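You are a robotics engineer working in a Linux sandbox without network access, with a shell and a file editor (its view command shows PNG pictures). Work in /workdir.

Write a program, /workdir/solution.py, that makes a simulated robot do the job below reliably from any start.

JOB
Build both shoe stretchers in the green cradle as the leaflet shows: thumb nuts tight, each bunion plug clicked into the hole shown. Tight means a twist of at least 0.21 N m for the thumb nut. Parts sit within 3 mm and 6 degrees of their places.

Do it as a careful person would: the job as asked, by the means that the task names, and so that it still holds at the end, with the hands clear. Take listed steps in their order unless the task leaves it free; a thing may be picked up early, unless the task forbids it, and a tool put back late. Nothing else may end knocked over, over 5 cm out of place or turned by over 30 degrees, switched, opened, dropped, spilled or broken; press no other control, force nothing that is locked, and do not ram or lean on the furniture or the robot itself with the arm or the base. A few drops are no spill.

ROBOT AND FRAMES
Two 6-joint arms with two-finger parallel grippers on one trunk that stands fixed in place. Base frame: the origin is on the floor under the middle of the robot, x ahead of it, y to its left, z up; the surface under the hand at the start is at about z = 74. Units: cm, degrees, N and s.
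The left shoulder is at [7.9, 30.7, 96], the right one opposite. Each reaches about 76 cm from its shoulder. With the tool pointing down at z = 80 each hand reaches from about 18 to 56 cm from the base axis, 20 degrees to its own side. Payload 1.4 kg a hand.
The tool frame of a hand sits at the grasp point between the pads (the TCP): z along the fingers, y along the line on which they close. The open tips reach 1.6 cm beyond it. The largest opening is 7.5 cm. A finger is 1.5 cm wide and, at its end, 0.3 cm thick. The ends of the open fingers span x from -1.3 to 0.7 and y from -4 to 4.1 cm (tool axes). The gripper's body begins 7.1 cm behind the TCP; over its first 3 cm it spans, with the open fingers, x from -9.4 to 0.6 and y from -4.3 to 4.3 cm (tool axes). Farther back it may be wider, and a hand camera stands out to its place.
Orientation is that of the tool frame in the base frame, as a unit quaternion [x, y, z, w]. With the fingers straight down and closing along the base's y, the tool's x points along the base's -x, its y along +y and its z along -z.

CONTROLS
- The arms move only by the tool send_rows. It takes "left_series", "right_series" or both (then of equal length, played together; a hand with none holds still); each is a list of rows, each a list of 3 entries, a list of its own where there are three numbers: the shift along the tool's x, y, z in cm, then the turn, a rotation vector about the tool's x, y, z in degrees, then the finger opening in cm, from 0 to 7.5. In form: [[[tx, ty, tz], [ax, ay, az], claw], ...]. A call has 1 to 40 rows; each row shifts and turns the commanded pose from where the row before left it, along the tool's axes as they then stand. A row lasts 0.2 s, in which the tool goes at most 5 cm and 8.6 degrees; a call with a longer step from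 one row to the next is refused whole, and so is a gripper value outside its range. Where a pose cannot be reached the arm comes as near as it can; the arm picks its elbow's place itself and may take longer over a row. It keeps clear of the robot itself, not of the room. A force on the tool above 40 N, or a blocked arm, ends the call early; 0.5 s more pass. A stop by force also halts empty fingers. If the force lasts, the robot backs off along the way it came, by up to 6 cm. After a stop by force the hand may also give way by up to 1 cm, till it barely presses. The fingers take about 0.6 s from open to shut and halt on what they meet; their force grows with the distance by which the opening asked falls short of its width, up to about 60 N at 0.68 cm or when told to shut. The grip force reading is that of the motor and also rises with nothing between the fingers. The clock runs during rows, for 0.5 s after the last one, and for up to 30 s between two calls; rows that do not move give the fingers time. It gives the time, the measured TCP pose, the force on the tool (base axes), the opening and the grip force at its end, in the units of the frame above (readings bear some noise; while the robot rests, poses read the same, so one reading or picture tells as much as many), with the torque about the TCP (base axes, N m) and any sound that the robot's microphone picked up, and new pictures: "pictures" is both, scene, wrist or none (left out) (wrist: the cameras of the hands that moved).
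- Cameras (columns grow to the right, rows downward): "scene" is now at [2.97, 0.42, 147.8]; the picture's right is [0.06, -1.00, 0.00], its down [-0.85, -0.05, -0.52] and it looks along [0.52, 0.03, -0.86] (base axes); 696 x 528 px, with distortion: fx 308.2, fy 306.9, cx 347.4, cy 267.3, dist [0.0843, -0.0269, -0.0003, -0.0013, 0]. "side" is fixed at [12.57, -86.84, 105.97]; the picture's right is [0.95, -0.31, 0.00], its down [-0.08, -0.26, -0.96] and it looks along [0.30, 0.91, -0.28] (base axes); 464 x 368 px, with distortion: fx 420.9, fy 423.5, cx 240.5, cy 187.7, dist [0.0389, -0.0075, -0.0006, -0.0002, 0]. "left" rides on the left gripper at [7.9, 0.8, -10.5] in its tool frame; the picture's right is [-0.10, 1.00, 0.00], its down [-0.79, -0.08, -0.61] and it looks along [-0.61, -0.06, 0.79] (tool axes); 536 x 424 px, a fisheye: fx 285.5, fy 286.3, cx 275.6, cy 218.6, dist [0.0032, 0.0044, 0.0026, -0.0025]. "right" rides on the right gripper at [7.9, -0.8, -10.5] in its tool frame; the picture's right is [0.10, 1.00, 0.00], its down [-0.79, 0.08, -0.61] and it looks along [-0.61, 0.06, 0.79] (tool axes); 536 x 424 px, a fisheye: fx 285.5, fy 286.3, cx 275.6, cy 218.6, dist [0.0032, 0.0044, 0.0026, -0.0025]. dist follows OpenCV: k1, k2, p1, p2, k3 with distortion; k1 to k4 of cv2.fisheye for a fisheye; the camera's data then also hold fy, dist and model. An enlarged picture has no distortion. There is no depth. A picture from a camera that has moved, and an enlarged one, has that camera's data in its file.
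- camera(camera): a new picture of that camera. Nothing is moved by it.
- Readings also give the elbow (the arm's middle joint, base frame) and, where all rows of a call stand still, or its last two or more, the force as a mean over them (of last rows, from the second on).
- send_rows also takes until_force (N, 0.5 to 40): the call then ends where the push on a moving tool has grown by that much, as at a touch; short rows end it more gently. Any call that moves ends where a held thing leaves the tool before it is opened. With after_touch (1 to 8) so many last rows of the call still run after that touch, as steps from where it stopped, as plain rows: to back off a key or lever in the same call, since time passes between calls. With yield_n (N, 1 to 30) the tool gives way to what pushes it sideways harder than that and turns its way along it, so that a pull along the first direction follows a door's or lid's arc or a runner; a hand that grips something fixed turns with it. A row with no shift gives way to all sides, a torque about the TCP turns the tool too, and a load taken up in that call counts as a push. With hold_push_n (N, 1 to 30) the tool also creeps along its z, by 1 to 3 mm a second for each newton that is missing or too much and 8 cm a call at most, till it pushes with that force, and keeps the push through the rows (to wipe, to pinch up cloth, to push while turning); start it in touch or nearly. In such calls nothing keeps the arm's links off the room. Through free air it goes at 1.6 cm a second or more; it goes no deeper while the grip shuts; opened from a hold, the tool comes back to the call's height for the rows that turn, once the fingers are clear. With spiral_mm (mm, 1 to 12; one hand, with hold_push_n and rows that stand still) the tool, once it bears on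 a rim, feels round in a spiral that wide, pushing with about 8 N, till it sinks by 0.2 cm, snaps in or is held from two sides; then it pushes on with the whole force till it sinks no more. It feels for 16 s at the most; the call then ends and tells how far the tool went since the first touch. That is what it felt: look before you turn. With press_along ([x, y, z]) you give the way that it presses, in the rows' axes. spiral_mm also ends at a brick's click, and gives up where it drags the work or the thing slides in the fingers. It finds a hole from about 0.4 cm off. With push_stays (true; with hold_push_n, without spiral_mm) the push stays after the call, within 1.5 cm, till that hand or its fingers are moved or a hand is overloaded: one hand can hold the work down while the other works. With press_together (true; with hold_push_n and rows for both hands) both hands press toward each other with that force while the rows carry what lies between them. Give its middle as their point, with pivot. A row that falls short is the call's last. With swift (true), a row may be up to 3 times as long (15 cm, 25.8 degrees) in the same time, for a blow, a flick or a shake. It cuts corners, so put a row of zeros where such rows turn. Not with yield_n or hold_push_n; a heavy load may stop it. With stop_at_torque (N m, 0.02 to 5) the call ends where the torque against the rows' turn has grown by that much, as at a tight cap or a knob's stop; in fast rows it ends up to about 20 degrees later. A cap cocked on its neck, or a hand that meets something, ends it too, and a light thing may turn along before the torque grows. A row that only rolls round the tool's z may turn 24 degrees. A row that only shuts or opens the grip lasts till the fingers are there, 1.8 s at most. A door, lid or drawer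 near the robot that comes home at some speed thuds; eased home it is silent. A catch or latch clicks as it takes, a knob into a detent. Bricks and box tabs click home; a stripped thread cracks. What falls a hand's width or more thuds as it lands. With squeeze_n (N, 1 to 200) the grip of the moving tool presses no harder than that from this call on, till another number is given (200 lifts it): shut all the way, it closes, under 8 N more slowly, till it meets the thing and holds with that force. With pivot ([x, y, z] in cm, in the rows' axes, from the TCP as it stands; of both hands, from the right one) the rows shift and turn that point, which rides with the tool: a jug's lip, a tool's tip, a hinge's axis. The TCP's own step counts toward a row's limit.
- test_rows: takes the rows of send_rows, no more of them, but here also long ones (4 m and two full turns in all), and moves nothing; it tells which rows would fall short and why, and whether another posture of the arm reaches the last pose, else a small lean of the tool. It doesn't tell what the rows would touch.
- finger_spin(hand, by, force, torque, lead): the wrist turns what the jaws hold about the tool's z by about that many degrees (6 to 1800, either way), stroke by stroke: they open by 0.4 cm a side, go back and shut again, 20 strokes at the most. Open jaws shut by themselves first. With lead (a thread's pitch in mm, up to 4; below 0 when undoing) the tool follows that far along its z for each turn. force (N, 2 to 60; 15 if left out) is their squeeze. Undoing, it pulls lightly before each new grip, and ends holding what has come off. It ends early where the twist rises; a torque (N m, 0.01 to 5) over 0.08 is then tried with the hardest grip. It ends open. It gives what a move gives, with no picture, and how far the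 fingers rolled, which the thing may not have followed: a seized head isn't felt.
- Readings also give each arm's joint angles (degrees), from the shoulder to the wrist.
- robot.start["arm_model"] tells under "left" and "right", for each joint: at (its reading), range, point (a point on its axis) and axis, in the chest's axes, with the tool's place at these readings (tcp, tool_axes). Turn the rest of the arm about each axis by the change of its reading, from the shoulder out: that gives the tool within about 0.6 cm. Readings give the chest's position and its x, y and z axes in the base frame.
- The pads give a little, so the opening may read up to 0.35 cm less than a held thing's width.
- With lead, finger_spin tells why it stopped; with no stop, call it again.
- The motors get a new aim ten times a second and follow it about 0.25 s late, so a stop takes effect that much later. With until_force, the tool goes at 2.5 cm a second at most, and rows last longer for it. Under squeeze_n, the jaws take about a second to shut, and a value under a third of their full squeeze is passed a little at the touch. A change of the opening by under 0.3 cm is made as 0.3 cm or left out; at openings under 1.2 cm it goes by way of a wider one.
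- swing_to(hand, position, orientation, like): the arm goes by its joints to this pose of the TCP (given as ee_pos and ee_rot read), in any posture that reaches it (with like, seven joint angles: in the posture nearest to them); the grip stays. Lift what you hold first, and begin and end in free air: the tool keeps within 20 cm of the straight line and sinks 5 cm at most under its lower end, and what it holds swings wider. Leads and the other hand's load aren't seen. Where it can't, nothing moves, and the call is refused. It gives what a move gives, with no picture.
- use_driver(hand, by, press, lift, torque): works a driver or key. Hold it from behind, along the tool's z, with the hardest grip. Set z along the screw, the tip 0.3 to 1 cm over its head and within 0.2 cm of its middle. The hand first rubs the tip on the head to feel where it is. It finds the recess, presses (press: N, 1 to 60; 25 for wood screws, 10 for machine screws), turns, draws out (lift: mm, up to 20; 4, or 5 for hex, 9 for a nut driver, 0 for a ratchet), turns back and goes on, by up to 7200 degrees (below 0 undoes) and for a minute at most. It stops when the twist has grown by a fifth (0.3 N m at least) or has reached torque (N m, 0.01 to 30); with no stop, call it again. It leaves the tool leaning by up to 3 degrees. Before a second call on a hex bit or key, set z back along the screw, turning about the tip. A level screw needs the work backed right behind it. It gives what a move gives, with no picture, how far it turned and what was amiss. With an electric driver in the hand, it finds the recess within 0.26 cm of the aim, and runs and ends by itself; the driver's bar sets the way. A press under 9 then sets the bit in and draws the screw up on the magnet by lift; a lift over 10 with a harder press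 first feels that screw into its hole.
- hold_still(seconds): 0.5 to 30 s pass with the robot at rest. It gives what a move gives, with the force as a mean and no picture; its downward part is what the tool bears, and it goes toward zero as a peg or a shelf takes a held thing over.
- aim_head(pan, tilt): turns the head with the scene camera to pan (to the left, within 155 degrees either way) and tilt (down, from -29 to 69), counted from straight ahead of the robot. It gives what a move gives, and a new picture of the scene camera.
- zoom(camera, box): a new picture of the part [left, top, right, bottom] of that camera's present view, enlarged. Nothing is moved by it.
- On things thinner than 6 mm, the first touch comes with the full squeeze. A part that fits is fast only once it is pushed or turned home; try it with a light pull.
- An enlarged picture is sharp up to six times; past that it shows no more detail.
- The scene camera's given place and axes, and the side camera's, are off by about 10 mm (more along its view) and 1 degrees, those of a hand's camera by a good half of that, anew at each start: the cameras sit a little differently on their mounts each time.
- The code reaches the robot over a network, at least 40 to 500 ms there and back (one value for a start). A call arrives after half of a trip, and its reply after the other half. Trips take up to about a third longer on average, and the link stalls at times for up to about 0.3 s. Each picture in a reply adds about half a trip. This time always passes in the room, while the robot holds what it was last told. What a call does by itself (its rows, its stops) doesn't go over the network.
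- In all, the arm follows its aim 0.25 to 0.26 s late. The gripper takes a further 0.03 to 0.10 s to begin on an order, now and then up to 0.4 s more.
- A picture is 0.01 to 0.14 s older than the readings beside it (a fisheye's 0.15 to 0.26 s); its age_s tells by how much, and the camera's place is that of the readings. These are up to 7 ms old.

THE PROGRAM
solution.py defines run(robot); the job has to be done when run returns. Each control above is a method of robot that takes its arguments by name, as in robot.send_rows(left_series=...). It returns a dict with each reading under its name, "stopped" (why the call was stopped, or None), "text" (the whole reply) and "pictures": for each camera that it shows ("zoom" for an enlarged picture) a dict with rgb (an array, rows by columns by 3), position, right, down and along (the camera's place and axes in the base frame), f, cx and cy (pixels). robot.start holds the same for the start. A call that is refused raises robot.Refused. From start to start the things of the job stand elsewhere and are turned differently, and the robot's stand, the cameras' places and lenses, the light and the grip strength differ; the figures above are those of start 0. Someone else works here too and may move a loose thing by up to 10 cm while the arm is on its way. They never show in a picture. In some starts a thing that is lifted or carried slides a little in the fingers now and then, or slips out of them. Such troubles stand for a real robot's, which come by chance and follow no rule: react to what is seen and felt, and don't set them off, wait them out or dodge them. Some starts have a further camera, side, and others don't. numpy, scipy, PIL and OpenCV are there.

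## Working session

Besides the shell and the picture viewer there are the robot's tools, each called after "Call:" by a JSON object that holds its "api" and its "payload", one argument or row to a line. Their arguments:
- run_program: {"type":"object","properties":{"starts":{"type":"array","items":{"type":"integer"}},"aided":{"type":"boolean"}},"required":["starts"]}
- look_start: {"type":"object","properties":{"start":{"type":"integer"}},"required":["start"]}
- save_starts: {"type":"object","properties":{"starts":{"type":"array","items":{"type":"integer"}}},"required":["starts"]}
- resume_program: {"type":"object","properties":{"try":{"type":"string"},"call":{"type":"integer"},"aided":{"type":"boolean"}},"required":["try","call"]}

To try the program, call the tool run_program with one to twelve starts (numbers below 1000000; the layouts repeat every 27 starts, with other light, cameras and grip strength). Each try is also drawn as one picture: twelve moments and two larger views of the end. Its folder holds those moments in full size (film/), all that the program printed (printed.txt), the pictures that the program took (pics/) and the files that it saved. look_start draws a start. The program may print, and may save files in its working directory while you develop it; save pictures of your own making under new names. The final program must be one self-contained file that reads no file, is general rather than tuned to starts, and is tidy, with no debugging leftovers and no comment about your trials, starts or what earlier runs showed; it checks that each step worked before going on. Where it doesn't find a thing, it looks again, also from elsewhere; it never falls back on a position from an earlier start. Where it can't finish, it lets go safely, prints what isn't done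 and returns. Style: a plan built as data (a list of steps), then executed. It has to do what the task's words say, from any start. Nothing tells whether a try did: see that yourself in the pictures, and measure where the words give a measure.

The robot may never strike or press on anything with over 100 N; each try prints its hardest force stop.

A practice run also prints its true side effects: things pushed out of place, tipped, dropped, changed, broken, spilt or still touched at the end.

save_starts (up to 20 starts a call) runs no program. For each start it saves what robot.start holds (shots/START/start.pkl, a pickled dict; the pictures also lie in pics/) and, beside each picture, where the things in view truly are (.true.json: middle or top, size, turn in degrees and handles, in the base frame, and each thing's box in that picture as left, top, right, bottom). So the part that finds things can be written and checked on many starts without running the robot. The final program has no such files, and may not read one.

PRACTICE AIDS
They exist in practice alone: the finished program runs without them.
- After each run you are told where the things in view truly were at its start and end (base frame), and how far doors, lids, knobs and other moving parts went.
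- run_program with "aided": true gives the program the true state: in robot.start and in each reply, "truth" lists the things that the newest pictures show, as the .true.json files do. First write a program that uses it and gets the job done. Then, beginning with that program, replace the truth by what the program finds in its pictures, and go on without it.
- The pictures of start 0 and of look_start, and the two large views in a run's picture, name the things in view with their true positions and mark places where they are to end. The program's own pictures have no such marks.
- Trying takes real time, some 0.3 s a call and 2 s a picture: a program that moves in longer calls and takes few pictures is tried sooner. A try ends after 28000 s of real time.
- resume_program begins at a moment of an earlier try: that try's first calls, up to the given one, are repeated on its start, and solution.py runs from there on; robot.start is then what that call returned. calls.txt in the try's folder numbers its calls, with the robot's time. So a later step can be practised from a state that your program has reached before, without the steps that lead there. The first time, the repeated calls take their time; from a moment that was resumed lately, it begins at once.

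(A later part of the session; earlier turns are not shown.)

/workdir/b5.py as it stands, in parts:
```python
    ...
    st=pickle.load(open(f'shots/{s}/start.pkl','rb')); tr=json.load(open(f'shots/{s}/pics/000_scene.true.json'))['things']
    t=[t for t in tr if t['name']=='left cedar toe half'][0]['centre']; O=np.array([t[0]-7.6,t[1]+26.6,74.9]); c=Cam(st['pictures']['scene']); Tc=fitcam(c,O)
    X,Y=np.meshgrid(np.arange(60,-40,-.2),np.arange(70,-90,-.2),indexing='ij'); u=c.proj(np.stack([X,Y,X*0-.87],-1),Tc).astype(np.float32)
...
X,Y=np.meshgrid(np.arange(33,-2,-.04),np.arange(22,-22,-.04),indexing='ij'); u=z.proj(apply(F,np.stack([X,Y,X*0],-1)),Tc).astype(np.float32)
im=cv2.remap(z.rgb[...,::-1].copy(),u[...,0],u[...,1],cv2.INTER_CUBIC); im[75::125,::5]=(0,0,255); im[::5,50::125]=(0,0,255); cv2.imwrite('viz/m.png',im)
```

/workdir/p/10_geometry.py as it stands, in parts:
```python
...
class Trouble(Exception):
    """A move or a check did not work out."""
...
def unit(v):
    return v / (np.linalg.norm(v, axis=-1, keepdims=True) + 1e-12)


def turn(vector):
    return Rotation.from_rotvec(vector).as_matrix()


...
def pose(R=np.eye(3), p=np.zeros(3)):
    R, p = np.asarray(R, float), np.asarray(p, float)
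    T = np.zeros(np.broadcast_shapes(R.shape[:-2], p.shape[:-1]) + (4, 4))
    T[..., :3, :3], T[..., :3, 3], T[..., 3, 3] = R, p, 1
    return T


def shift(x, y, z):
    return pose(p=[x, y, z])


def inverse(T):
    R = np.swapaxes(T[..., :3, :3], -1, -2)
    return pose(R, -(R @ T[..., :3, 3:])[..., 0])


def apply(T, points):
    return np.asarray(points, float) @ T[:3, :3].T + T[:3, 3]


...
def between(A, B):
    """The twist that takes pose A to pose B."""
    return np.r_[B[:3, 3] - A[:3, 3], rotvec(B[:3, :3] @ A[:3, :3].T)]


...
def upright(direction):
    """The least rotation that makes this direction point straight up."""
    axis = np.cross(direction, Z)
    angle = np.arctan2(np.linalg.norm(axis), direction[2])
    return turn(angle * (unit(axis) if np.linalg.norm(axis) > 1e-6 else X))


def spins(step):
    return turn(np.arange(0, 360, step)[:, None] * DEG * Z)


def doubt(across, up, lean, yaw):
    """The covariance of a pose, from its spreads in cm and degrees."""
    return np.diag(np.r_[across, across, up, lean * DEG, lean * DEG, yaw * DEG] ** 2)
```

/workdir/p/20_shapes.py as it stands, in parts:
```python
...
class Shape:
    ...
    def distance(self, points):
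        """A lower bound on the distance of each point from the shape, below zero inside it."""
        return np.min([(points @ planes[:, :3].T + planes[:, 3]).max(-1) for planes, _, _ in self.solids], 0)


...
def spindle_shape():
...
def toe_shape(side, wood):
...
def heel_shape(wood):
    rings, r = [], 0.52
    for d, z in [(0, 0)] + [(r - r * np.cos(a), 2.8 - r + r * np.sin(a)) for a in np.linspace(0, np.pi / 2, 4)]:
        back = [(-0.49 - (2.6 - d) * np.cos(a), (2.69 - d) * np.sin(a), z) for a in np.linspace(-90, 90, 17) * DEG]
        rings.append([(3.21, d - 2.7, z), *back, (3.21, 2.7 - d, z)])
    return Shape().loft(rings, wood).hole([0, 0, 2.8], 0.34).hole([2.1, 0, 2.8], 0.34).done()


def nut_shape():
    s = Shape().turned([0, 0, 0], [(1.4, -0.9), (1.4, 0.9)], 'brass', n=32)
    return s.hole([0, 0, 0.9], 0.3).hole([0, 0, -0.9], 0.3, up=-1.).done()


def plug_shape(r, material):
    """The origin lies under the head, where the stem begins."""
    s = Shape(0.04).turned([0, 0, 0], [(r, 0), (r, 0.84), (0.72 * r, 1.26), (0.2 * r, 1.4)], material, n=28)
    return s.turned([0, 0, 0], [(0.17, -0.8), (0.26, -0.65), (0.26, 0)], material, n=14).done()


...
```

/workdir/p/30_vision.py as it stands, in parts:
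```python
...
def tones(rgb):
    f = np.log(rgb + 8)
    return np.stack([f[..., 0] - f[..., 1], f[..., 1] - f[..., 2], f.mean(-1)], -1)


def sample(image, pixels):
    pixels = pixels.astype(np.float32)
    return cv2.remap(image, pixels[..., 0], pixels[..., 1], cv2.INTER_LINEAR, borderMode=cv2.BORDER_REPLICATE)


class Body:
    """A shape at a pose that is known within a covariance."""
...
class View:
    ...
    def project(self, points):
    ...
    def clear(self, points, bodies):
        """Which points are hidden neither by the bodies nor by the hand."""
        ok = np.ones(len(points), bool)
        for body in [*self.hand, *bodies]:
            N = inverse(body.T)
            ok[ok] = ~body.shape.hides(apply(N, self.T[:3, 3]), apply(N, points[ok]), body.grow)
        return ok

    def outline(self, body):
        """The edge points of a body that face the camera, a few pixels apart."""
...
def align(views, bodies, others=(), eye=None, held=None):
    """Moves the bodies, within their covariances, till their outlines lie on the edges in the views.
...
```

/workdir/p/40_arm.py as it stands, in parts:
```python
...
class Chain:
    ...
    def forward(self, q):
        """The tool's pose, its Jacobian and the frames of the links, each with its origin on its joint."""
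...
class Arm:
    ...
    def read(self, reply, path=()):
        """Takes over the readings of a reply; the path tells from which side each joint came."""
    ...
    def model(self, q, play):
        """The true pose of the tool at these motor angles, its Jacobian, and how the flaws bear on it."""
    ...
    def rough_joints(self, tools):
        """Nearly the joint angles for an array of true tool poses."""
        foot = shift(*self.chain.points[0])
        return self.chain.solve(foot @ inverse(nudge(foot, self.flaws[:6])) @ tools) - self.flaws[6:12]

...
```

```bash
cd /workdir && cat > p/50_kinds.py <<'EOF'

# ---------------------------------------------------------------------------------- the parts and the hand

def hand_points():
    """Points on the hand: place in the tool frame, side of the finger that carries it (or 0), and coarseness."""
    rings, rows = np.array(FINGER_RINGS), []
    for z in (1.58, 1.45, 1., 0.5, 0., -0.5, -1.05, -1.8, -2.7, -3.6, -4.2, -4.8, -5.8):
        x0, x1, y0, y1 = [np.interp(-z, -rings[:, 0], rings[:, k]) for k in range(1, 5)]
        coarse = int(z < -1.1)
        xs = np.linspace(x0, x1, int((x1 - x0) / (0.5 + 0.7 * coarse)) + 2)
        rows += [(x, side * y, z, side, coarse) for side in (1, -1) for x, y in [(x0, y0), (x1, y0), *zip(xs, [y1] * len(xs))]]
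    rim = [(x, y) for x in np.linspace(-9, 0.5, 7) for y in np.linspace(-4.4, 4.4, 7) if x in (-9, 0.5) or abs(y) > 4]
    rows += [(x, y, z, 0, 2) for x, y in rim for z in (-6.6, -8.8)]
    rows += [(-4.4 + 3 * np.cos(a), 3 * np.sin(a), z, 0, 2) for a in np.arange(8) * np.pi / 4 for z in (-11, -14, -17, -20)]
    rows += [(x, 0, -12, 0, 2) for x in np.arange(0, 8, 1.5)]
    rows += [(x, y, z, 0, 2) for x, z in ((7.4, -11.9), (8.9, -10.4), (10.7, -12.2), (9.2, -13.6)) for y in (-1.7, 0, 1.7)]
    rows = np.array(rows)
    return rows[:, :3], rows[:, 3:4] * Y / 2, rows[:, 4].astype(int)


HAND, HAND_SPREAD, HAND_GRAIN = hand_points()
Grip = namedtuple('Grip', 'tool width opening cost')


class Kind:
    """One sort of part: its shape and colour, how it can lie and how it can be held.

    rests: the part's directions that can point up, the usual one first; stages: those to put it down on.
    holds: middle of the grip, closing axis, width, finger clearance and cost. The fingers may come from
    any side around the closing axis. A round part is the same all round its z axis.
    """

    def __init__(self, name, shape, colour, rests, stages, holds, squeeze, round=False, anchor=None, step=10):
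        self.name, self.shape, self.colour, self.squeeze, self.round = name, shape, colour, squeeze, round
        self.rests, self.stages = [[upright(unit(np.array(up, float))) for up in ups] for ups in (rests, stages)]
        self.anchor = shape.middle if anchor is None else np.array(anchor)
        self.hull = shape.points[np.unique(np.round(shape.points / 0.8), axis=0, return_index=True)[1]]
        self.grips = []
        for middle, axis, width, room, cost in holds:
            y = np.array(axis, float)
            start = unit(np.cross(np.cross(y, -Z), y)) if abs(y[2]) < 0.9 else X
            for sign in (1,) if round and abs(y[2]) < 0.9 else (1, -1):
                for z in turn(np.arange(2.5 if step == 5 else 0, 360, step)[:, None] * DEG * y) @ start:
                    for pad, shallow in (((0.15, 0, 1.15), 0.4), ((0., 0, 0.7), 0.)):
                        tool = pose(np.c_[np.cross(sign * y, z), sign * y, z], middle) @ pose(p=-np.array(pad))
                        if shape.distance(apply(tool, (HAND + HAND_SPREAD * width)[HAND_GRAIN == 2])).min() > 0.4:
                            self.grips.append(Grip(tool, width, min(width + 2 * room, 7.5), cost + shallow))
        self.tools = np.array([g.tool for g in self.grips])

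    def height(self, R):
        """How high the part's origin is over flat ground when it is turned by R."""
        return -(self.shape.corners @ R[2]).min()

    def alike(self, T, step=15):
        """All poses that cannot be told from T; a round part's first one has its y axis level."""
        if not self.round:
            return T[None]
        level = T @ pose(turn(np.arctan2(T[2, 1], T[2, 0]) * Z))
        return level @ pose(spins(step))


def toe_kind(side, wood):
    holds = [((x, -0.015 * side, 1.3), Y, 3.57, 0.45, cost) for x, cost in ((0., 0.), (1.2, 0.5))]
    holds.append(((0.2, -0.4 * side, 1.34), Z, 2.68, 0.7, 2.))
    return Kind(f"{'left' if side > 0 else 'right'} {wood} toe half", toe_shape(side, wood), wood,
                [Z, Y, -Y, (-0.1, 0, -1)], [Z, side * Y], holds, 40)


def heel_kind(wood):
    holds = [((0.8, 0, 1.4), Y, 5.39, 0.8, 0.), ((0.05, 0, 1.4), X, 6.3, 0.6, 1.), ((0.9, 0, 1.4), Z, 2.8, 0.7, 2.)]
    return Kind(f'{wood} heel block', heel_shape(wood), wood, [Z, -Z, Y, -Y, -X], [Z, Y, -Y, -X], holds, 40)


def plug_kind(name, r, colour):
    holds = [((0, 0, 0.5), Y, 2 * r, 0.55, 0.), ((0, 0, 0.8), Y, 2 * r, 0.55, 0.2), ((0, 0, 0.3), Z, 2.2, 0.6, 3.)]
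    return Kind(name, plug_shape(r, colour), colour, [X, Z, -Z, (0.45, 0, -0.89)], [X], holds, 25, round=True, step=5)


SPINDLE = Kind('spindle', spindle_shape(), 'black', [Z, (0, 1, 0.3), (0, -1, 0.3), (0.14, 0, -1)], [Z],
               [((x, 0, 1.36), Y, 0.66, 1., cost) for x, cost in ((-1., 0.), (-3., 1.5), (1., 1.5))], 60, anchor=(-14, 0, 1.36))
TOES = {(wood, side): toe_kind(side, wood) for wood in ('beech', 'cedar') for side in (1, -1)}
HEELS = {wood: heel_kind(wood) for wood in ('beech', 'cedar')}
NUT = Kind('thumb nut', nut_shape(), 'brass', [Z, X], [Z], [((0, 0, 0), Y, 2.8, 0.6, 0.), ((0, 0, 0.35), Y, 2.8, 0.6, 0.3),
                                                           ((0, 0, 0), Z, 1.8, 0.6, 2.)], 30, round=True, step=7.5)
SMALL_PLUG, LARGE_PLUG = plug_kind('small bunion plug', 0.8, 'blue'), plug_kind('large bunion plug', 1.15, 'black')

EOF
cat > p/60_scene.py <<'EOF'

# ---------------------------------------------------------------------------------- the scene

TABLE_TOP = 74.                                         # in the robot's base frame
WORK_AREA = (-22.5, 34., -58., 48.)                     # where loose parts can lie
NEIGHBOURS = [((9.5, 60, -90, -50), 1.5), ((8, 60, -90, -75), 14.)]     # the things of the job next door
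PLATFORM = ((-20, 16.8, -42, 42), 90.5)                 # under the shoulders, in the robot's base frame
GOOD_MATCH = 0.42
RESTING = doubt(0.03, 0.01, 0.1, 0.3)


class Part(Body):
    """A part that has been seen. It is loose, or held, or seated at its place in the job."""

    def __init__(self, kind, T, cov):
        super().__init__(kind.shape, T, cov)
        self.kind, self.seated = kind, False

    @property
    def middle(self):
        return apply(self.T, self.shape.middle)


def rectangle(x0, x1, y0, y1, z):
    return np.array([(x0, y0, z), (x1, y0, z), (x1, y1, z), (x0, y1, z)], float)


class Relief:
    """The height of whatever stands at each place, in several maps that are grown by a margin."""
    MARGINS = (0., 0.12, 0.27, 0.45, 0.7, 1., 1.4)
    ORIGIN, SCALE = np.array([-62., -95.]), 10

    def __init__(self, pieces):
        self.maps = np.full((len(self.MARGINS), 1250, 1750), TABLE, np.float32)
        for piece in sorted(pieces, key=lambda piece: piece[:, 2].max()):
            rim = cv2.convexHull(np.round(self.cell(piece)[:, ::-1] * 8).astype(np.int32))
            for margin, layer in zip(self.MARGINS, self.maps):
                cv2.fillConvexPoly(layer, rim, float(piece[:, 2].max()), shift=3)
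                if margin:
                    cv2.polylines(layer, [rim], True, float(piece[:, 2].max()), int(round(2 * margin * self.SCALE)), shift=3)

    def cell(self, points):
        return (points[..., :2] - self.ORIGIN) * self.SCALE

    def height(self, points, layer=0):
        cell = np.clip(self.cell(points) + 0.5, 0, np.array(self.maps.shape[1:]) - 1).astype(int)
        return self.maps[layer, cell[..., 0], cell[..., 1]]

    def crowding(self, tools, opening):
        """A cost for how close the hand comes to things at each of these poses; infinite where it touches."""
        local = HAND + HAND_SPREAD * np.reshape(opening, (-1, 1, 1))
        points = local @ np.swapaxes(tools[:, :3, :3], 1, 2) + tools[:, None, :3, 3]
        layer, above = np.array([1, 2, 4])[HAND_GRAIN], np.array([0.08, 0.3, 0.5])[HAND_GRAIN]
        cost = np.zeros(len(tools))
        for extra, price in enumerate((np.inf, 2.5, 0.7)):
            gaps = points[..., 2] - self.height(points, layer + extra) - above * (1 + 0.6 * extra)
            cost += np.where(gaps.min(1) < 0, price, 0)
        return cost


def pieces_of(body):
    return [apply(body.T, piece) for piece in body.shape.pieces]


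def board_tones(view):
    """The picture's tones, less those of the bare board in it."""
    if not hasattr(view, 'tones'):
        spots = np.array([(x, side * y, 0.) for x in range(-16, 17, 2) for y in range(14, 38, 2) for side in (1, -1)])
        spots = spots[view.inside(view.project(spots))]
        spots = spots[view.clear(spots, [])]
        view.tones = tones(view.rgb)
        view.tones -= np.median(sample(view.tones, view.project(spots)[None])[0], 0) if len(spots) > 8 else (0.15, 0.32, 5.)
    return view.tones


def coloured(view, colour):
    """Where in the picture a thing of this colour may be."""
    red, yellow, light = np.moveaxis(board_tones(view), 2, 0)
    if colour == 'beech':
        edges = np.hypot(cv2.Sobel(light, -1, 1, 0), cv2.Sobel(light, -1, 0, 1)) > 0.3
        wood = (np.abs(red - 0.04) < 0.13) & (np.abs(yellow) < 0.22)
        size = max(3, int(3 * view.focal[0] / view.T[2, 3]))
        return cv2.blur((edges & wood).astype(np.float32), (size, size)) * cv2.blur(wood.astype(np.float32), (5, 5)) > 0.02
    return {'blue': (red < -0.4) & (yellow < -0.55), 'black': (light < -0.7) & (yellow < -0.12) & (np.abs(red + 0.14) < 0.2),
            'brass': (yellow > 0.25) & (red < 0.3), 'cedar': (red > 0.24) & (yellow < 0.4), 'paper': light > -0.3}[colour]


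def edge_maps(view, materials, size):
    """For each material and each of twelve directions: how well an edge within size pixels suits."""
    F = board_tones(view)
    dx, dy = cv2.Sobel(F, -1, 1, 0) * 0.4, cv2.Sobel(F, -1, 0, 1) * 0.4
    maps = []
    for material in materials:
        weights = np.array(CONTRAST[material], np.float32)
        gx, gy = dx @ weights[:3], dy @ weights[:3]
        for a in np.arange(12) * np.pi / 6:
            c, s = np.float32(np.cos(a)), np.float32(np.sin(a))
            suit = c * gx + s * gy - 0.7 * np.abs(c * gy - s * gx)
            suit += weights[3] * (np.abs(c * dx[..., 2] + s * dy[..., 2]) - 0.7 * np.abs(c * dy[..., 2] - s * dx[..., 2]))
            maps.append(cv2.blur(cv2.dilate(np.clip(suit - 0.05, 0, 0.5), np.ones((size, size))), (size, size)))
    return np.reshape(maps, (len(materials), 12, *F.shape[:2]))


def likely_poses(view, shape, anchor, rotations, seeds, spacing, count):
    """Of all these rotations with the anchor at any of the seeds, the few whose outline suits the picture best."""
    materials = sorted({*shape.material, 'crease'})
    size = int(1.5 * spacing * view.focal[0] / np.linalg.norm(seeds.mean(0) - view.T[:3, 3])) | 1
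    maps, found = edge_maps(view, materials, size), []
    tiles = np.unique(np.floor(seeds[:, :2] / 14), axis=0, return_inverse=True)[1].ravel()
    for tile in range(tiles.max() + 1):
        here = seeds[tiles == tile]
        middle = here[np.argmin(np.linalg.norm(here - here.mean(0), axis=1))]
        for R in rotations:
            line = view.outline(Body(shape, pose(R, middle - R @ anchor)))
            if len(line.points) < 8:
                continue
            points, _, normals, kinds = [column[::len(line.points) // 90 + 1] for column in line]
            pixels = view.project(points - middle + here[:, None])
            inside = view.inside(pixels)
            u, v = np.moveaxis(np.where(inside[..., None], pixels + 0.5, 0).astype(int), 2, 0)
            way = np.round(np.arctan2(normals[:, 1], normals[:, 0]) * 6 / np.pi).astype(int) % 12
            scores = (maps[np.searchsorted(materials, kinds), way, v, u] * inside).mean(1)
            found += [(scores[k], pose(R, here[k] - R @ anchor)) for k in np.argsort(-scores)[:4]]
    chosen = []
    for _, T in sorted(found, key=lambda item: -item[0]):
        gaps = [(np.linalg.norm(apply(T, anchor) - apply(U, anchor)), np.linalg.norm(T[:3, :3] - U[:3, :3])) for U in chosen]
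        near = [turned for gap, turned in gaps if gap < 1.6]
        if len(near) < 3 and all(turned > 0.8 for turned in near):
            chosen.append(T)
            if len(chosen) == count:
                break
    return chosen


class Scene:
    """What is known of the bench and of the parts on it."""

    def __init__(self, to_bench):
        self.bench, self.leaflet, self.parts = Body(BENCH, np.eye(4)), None, []
        self.ground = Relief(pieces_of(self.bench))
        self.fixed = pieces_of(self.bench) + [rectangle(*box, top) for box, top in NEIGHBOURS]
        self.fixed.append(apply(to_bench, rectangle(*PLATFORM[0], PLATFORM[1])))

    def bodies(self):
        return [self.bench, *self.parts]

    def relief(self, without=None):
        sheet = [apply(self.leaflet.T, rectangle(x, x + 1, -21.2, 21.2, 0.4)) for x in range(30)] if self.leaflet else []
        return Relief(self.fixed + sheet + [piece for part in self.parts if part is not without for piece in pieces_of(part)])

    def find_leaflet(self, view):
        seeds = np.array([(x, y, TABLE) for x in np.arange(18, 34, 1.) for y in np.arange(-22, 22, 1.)])
        rotations = turn(np.arange(-16, 17, 2)[:, None] * DEG * Z) @ turn(-63.5 * DEG * Y)
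        sheets = [Body(LEAFLET, T, doubt(0.6, 0.1, 0.7, 2)) for T in likely_poses(view, LEAFLET, np.zeros(3), rotations, seeds, 1., 4)]
        for sheet in sheets:
            align([view], [sheet])
        self.leaflet = max(sheets, key=lambda sheet: sheet.match)

    def lay(self, part, views):
        """Sets a part flat on the ground if the pictures bear that out, which makes its pose surer."""
        kind, R = part.kind, part.T[:3, :3]
        if kind is NUT and R[2, 2] < 0:
            part.T = part.T @ pose(turn(np.pi * X))
        if kind.round:
            part.T = kind.alike(part.T)[0]
        R = part.T[:3, :3]
        up = max((rest[2] for rest in kind.rests), key=lambda up: up @ R[2])
        flat = upright(R @ up) @ R
        floor = self.ground.height(part.middle)
        trial = Part(kind, pose(flat, part.middle - flat @ kind.shape.middle), doubt(0.1, 0.01, 0.2, 4))
        trial.T[2, 3] = floor + kind.height(flat)
        corners = apply(trial.T, kind.hull)
        if (R @ up)[2] > np.cos(25 * DEG) and (corners[:, 2] - self.ground.height(corners)).min() > -0.3:
            align(views, [trial], [b for b in self.bodies() if b is not part])
            if trial.match > part.match - 0.025:
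                part.T, part.cov, part.match = trial.T, trial.cov, trial.match

    def candidates(self, kind, view, views, unusual):
        """Parts of this kind that show in the view and are not known yet, each fitted to all the views."""
        mask, spacing = coloured(view, kind.colour), 0.35 if kind.round else 0.7
        x0, x1, y0, y1 = WORK_AREA
        grid = np.stack(np.meshgrid(np.arange(x0, x1, spacing), np.arange(y0, y1, spacing), 0.), -1).reshape(-1, 3)
        rests = kind.rests[1:] if unusual else kind.rests[:1]
        if kind.round:
            rests = [*kind.rests, upright(unit(X + Z))]
        hiders = [Body(b.shape, b.T, grow=0.25) for b in self.parts + [self.leaflet] if b]
        anchor_height = np.mean([kind.height(R) + R[2] @ kind.anchor for R in rests])
        seeds = grid + (self.ground.height(grid) + anchor_height)[:, None] * Z
        pixels = view.project(seeds)
        inside = view.inside(pixels)
        seeds, (u, v) = seeds[inside], np.round(pixels[inside]).astype(int).T
        seeds = seeds[cv2.erode(mask.astype(np.uint8), np.ones((3, 3)))[v, u] > 0]
        seeds = seeds[view.clear(seeds, hiders)]
        if len(seeds) < 3:
            return []
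        yaws = spins(30 if kind.round else 5 if kind is SPINDLE else 10)
        rotations = [yaw @ R for R in rests for yaw in (yaws[:1] if kind.round and abs(R[2, 2]) > 0.99 else yaws)]
        found = []
        for T in likely_poses(view, kind.shape, kind.anchor, rotations, seeds, spacing, 12 if kind.round else 6):
            part = Part(kind, T, doubt(0.3, 0.3, 14, 14) if kind.round else doubt(0.5, 0.25, 3, 4))
            prior = part.cov
            align([view], [part], self.bodies())
            if part.match > 0.7 * GOOD_MATCH:
                part.cov = prior
                align(views, [part], self.bodies())
                found.append(part)
        return [part for part in found if part.match > GOOD_MATCH and part.shown > 15 * kind.shape.radius ** 0.7]

    def find(self, wanted, views, unusual=False):
        """Adds parts that the views show, till there are as many of each kind as wanted says."""
        def lacks(kind):
            return sum(part.kind is kind for part in self.parts) < wanted[kind]

        for view in views:
            for colour in ('cedar', 'blue', 'brass', 'black', 'beech'):
                found = [part for kind in wanted if kind.colour == colour and lacks(kind) and not (unusual and kind.round)
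                         for part in self.candidates(kind, view, views, unusual)]
                for part in sorted(found, key=lambda part: -part.match - 0.02 * part.shape.radius):
                    points = apply(part.T, part.kind.hull)
                    if lacks(part.kind) and all((other.shape.distance(apply(inverse(other.T), points)) < 0).mean() < 0.08
                                                for other in self.parts):
                        self.lay(part, views)
                        self.parts.append(part)
        return [kind for kind in wanted if lacks(kind)]

EOF
cat > p/70_plan.py <<'EOF'

# ---------------------------------------------------------------------------------- planning

HOVER = 4.5
Leg = namedtuple('Leg', 'arm grip start goal final')


def strain(arm, tools):
    """A cost for how awkward these tool poses are for the arm; infinite out of reach."""
    slack = np.minimum(*[arm.chain.slack(arm.rough_joints(shift(0, 0, up) @ tools)) for up in (0, HOVER + 1)])
    lean = np.arccos(np.clip(-tools[..., 2, 2], -1, 1)) / DEG
    askew = np.abs(np.arcsin(np.clip(tools[..., 2, 1], -1, 1))) / DEG
    cost = (np.maximum(0, 24 - slack) / 11) ** 2 + (lean / 42) ** 2 + (askew / 12) ** 2
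    return np.where((slack > 4) & (lean < 66) & (askew < 32), cost, np.inf)


def handling(arm, kind, poses, relief, grips=None):
    """For each grip, the least cost of holding the part at one of these poses, and that pose."""
    tools = poses[:, None] @ kind.tools
    cost = strain(arm, tools)
    if grips is not None:
        cost[:, ~grips] = np.inf
    some = np.isfinite(cost)
    openings = np.broadcast_to([g.opening for g in kind.grips], cost.shape)
    cost[some] += relief.crowding(tools[some], openings[some])
    return cost.min(0) + [g.cost for g in kind.grips], poses[cost.argmin(0)]


def stages(kind, relief):
    """Poses at which a part can be put down on free flat ground, and a cost for each."""
    spots = np.array([(x, side * y, 0.) for x in np.arange(-13.5, 14, 3) for y in np.arange(1.5, 37, 3) for side in (1, -1)])
    found = []
    for rest in kind.stages:
        for R in spins(360 if kind.round and rest[2, 2] > 0.99 else 15) @ rest:
            poses = pose(R, spots - R @ kind.shape.middle)
            floor = relief.height(spots)
            poses[:, 2, 3] = floor + kind.height(R)
            under = kind.hull @ R.T + poses[:, None, :3, 3]
            free = (relief.height(under, -1) < floor[:, None] + 0.02).all(1) & (relief.height(under) > floor[:, None] - 0.02).all(1)
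            found.append(poses[free & (floor < DECK) & ((floor < 0.02) | (not kind.round))])
    poses = np.concatenate(found)
    edge = np.minimum(17.8 - np.abs(poses[:, 0, 3]), 10)
    return poses, 4 + 0.1 * (10 - edge)


def plan(arms, part, goals, relief, final_grips=None, barred=()):
    """The first leg of the cheapest way to get a part to one of the goals, put down at most twice between."""
    kind = part.kind
    starts = kind.alike(part.T)
    if kind is NUT:
        starts = np.concatenate([starts, starts @ pose(turn(np.pi * X))])
    first, start_poses = map(np.array, zip(*[handling(arm, kind, starts, relief) for arm in arms]))
    last, goal_poses = map(np.array, zip(*[handling(arm, kind, goals, relief, final_grips) for arm in arms]))
    for a, g in barred:
        first[a, g] += 3
    if not np.isfinite(first).any() or not np.isfinite(last).any():
        raise Trouble(f'neither hand can {"place" if np.isfinite(first).any() else "get at"} the {kind.name}')
    a, g = np.unravel_index(np.argmin(first + last), first.shape)
    direct, price = Leg(arms[a], g, start_poses[a, g], goal_poses[a, g], True), (first + last)[a, g]
    if price < first.min() + last.min() + 6:
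        return direct

    poses, tolls = stages(kind, relief)
    step = 360 if not kind.round else 30 if kind is NUT else 180
    variants = np.array([kind.alike(T, step) for T in poses])
    extra = np.array([g.cost for g in kind.grips])
    cost, place = np.full((len(poses), *first.shape), np.inf), np.zeros((len(poses), *first.shape), int)
    for rest in np.unique(np.round(poses[:, 2, :3], 2), axis=0):
        some = np.flatnonzero(np.abs(poses[:, 2, :3] - rest).max(1) < 0.02)
        for v in range(variants.shape[1]):
            tools = variants[some[0], v] @ kind.tools
            lowest = ((HAND + HAND_SPREAD * 3) @ tools[:, 2, :3].T + tools[:, 2, 3]).min(0) - poses[some[0], 2, 3]
            grips = np.flatnonzero((lowest + kind.height(poses[some[0], :3, :3]) > 0.08) & (np.abs(tools[:, 2, 1]) < 0.2))
            for a, arm in enumerate(arms):
                cells = np.ix_(some, [a], grips)
                new = (strain(arm, variants[some, v][:, None] @ kind.tools[grips]) + extra[grips])[:, None]
                place[cells], cost[cells] = np.where(new < cost[cells], v, place[cells]), np.minimum(new, cost[cells])
    checked, openings = np.zeros(len(poses), bool), np.array([g.opening for g in kind.grips])
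    while True:
        arrive, leave = (cost + first).min((1, 2)) + tolls, (cost + last).min((1, 2))
        via = (cost + (cost + (leave + tolls)[:, None, None]).min(0)).min((1, 2))
        back = (cost + (cost + arrive[:, None, None]).min(0)).min((1, 2)) + tolls + leave
        total = arrive + np.minimum(leave, via)
        best = np.argmin(total)
        if total[best] >= price:
            if np.isfinite(price):
                return direct
            raise Trouble(f'found no way to bring the {kind.name} to its place')
        needed = [best] + [np.argmin(back)] * int(via[best] < leave[best])
        if checked[needed].all():
            a, g = np.unravel_index(np.argmin(cost[best] + first), first.shape)
            return Leg(arms[a], g, start_poses[a, g], variants[best, place[best, a, g]], False)
        order = np.argsort(np.minimum(total, back))
        for s in {*needed, *order[~checked[order]][:25]} - {*np.flatnonzero(checked)}:
            a, g = np.nonzero(np.isfinite(cost[s]))
            cost[s, a, g] += relief.crowding(variants[s, place[s, a, g]] @ kind.tools[g], openings[g])
            checked[s] = True


def route(arm, goal, relief, claw):
    """Joint angles that take the hand, with what it holds, over everything to the goal's joint angles."""
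    points = np.vstack([HAND + HAND_SPREAD * max(claw, arm.width), HAND + HAND_SPREAD * min(claw, arm.width)])
    if arm.held:
        points = np.vstack([points, apply(arm.held.in_hand, arm.held.kind.hull)])
    chain, ends = arm.chain, [arm.q, goal]
    tools = [arm.model(q, arm.play)[0] for q in ends]

    def raised(T, up):
        q = np.clip(arm.rough_joints(shift(0, 0, up) @ T), chain.limits[:, 0] + 4 * DEG, chain.limits[:, 1] - 4 * DEG)
        q[2] = max(q[2], chain.zero[2] + 15 * DEG)
        return q

    def gap(q):
        world = apply(arm.model(q, arm.play)[0], points)
        return (world[:, 2] - relief.height(world, -1)).min()

    def steps(a, b):
        A, B = chain.forward(a)[0], chain.forward(b)[0]
        count = int(max(np.linalg.norm(A[:3, 3] - B[:3, 3]) / 3.5, np.abs(a - b).max() / (6.5 * DEG))) + 1
        return [a + (b - a) * k / count for k in range(1, count + 1)]

    middle = (ends[0] + ends[1]) / 2
    home = np.r_[middle[0], 22 * DEG, 88 * DEG, 58 * DEG, 90 * DEG, middle[5]]
    for detour in ([], [home]):
        for height in (0, 4, 6.5, 9, 11.5, 14, 18, 23):
            tops = [raised(T, height - T[2, 3]) if height > T[2, 3] + 0.5 else q for T, q in zip(tools, ends)]
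            stops = [tops[0], *detour, tops[1]]
            across = [q for a, b in zip(stops, stops[1:]) for q in steps(a, b)]
            if all(gap(q) > min(1.5, gap(tops[0]) - 0.1, gap(tops[1]) - 0.1) and gap(q) > 0.6 for q in across):
                up = steps(ends[0], tops[0]) + tops[:1] if tops[0] is not ends[0] else []
                down = tops[1:] + steps(tops[1], ends[1]) if tops[1] is not ends[1] else []
                return up + across + down
    raise Trouble(f'found no free way for the {arm.name} hand')


def viewpoint(arm, target, distance, relief):
    """The easiest tool pose from which the hand's camera looks down on the target, and its cost."""
    R = (spins(15)[:, None] @ turn(np.arange(-30, 50, 10)[:, None] * DEG * -Y) @ np.diag([-1., 1, -1])).reshape(-1, 3, 3)
    sight = arm.camera[:3, :3] @ unit(np.array([0, -0.2, 1]))
    tools = pose(R, target - R @ (arm.camera[:3, 3] + distance * sight))
    cost = strain(arm, tools) + relief.crowding(shift(0, 0, -3) @ tools, 7.5) + 6 * (1 + R[:, 2] @ sight)
    return tools[np.argmin(cost)], cost.min()

EOF
cat > devlib.py <<'EOF'
import pickle,time,json,glob,sys,os
for f in sorted(glob.glob('/workdir/p/[0-9]*.py')): exec(compile(open(f).read(),f,'exec'))
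np.set_printoptions(precision=2,suppress=True,linewidth=200)
def overlay(view,bodies,sc=1,label=''):
    im=cv2.resize(np.clip(view.rgb,0,255).astype(np.uint8)[...,::-1],None,fx=sc,fy=sc,interpolation=cv2.INTER_CUBIC)
    for b in [*bodies,*view.hand[:2]]:
        l=view.outline(b); ok=view.clear(l.points,bodies) if b in bodies else np.ones(len(l.points),bool)
        for p,m in zip(np.round((l.pixels[ok]+.5)*sc-.5).astype(int),l.materials[ok]): im[p[1],p[0]]=(0,0,255) if m!='crease' else (255,255,0)
    cv2.putText(im,label,(3,14),0,.45,(0,255,255),1); return im
def tile(ims,cols,out='viz/m.png'):
    h=max(i.shape[0] for i in ims); w=max(i.shape[1] for i in ims); M=np.zeros(((len(ims)+cols-1)//cols*h,cols*w,3),np.uint8)
    for k,i in enumerate(ims): M[k//cols*h:k//cols*h+i.shape[0],k%cols*w:k%cols*w+i.shape[1]]=i
    cv2.imwrite(out,M)
def truth(s):
    T={}
    for f in glob.glob(f'/workdir/shots/{s}/pics/*.true.json'):
        for t in json.load(open(f))['things']: T[t['name'],tuple(t['centre'])]=t
    T=list(T.values()); c=[t for t in T if t['name']=='left cedar toe half'][0]['centre']
    return T,np.array([c[0]-7.6,c[1]+26.6,74.9])
KINDS={k.name:k for k in [SPINDLE,*TOES.values(),*HEELS.values(),NUT,SMALL_PLUG,LARGE_PLUG]}; KINDS['stretcher spindle']=SPINDLE
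def describe(p):
    R=p.T[:3,:3]; return f"{p.kind.name[:14]:14s} {p.middle} tilt {np.arccos(np.clip(R[2,2],-1,1))/DEG:5.1f} yaw {(np.arctan2(R[1,2],R[0,2]) if p.kind.round else np.arctan2(R[1,0],R[0,0]))/DEG:6.1f} m {p.match:.2f} n {p.shown}"
EOF
time python3 -c "
exec(open('devlib.py').read())
print(len(HAND),{k.name:(len(k.grips),len(k.hull),len(k.shape.points)) for k in KINDS.values()})"
```

```text
316 {'spindle': (288, 288, 15384), 'left beech toe half': (415, 155, 2840), 'right beech toe half': (415, 155, 2840), 'left cedar toe half': (415, 155, 2840), 'right cedar toe half': (415, 155, 2840), 'beech heel block': (432, 82, 2453), 'cedar heel block': (432, 82, 2453), 'thumb nut': (384, 50, 1344), 'small bunion plug': (576, 27, 1960), 'large bunion plug': (576, 27, 2268)}
real	0m1.099s
user	0m1.114s
sys	0m0.059s
```

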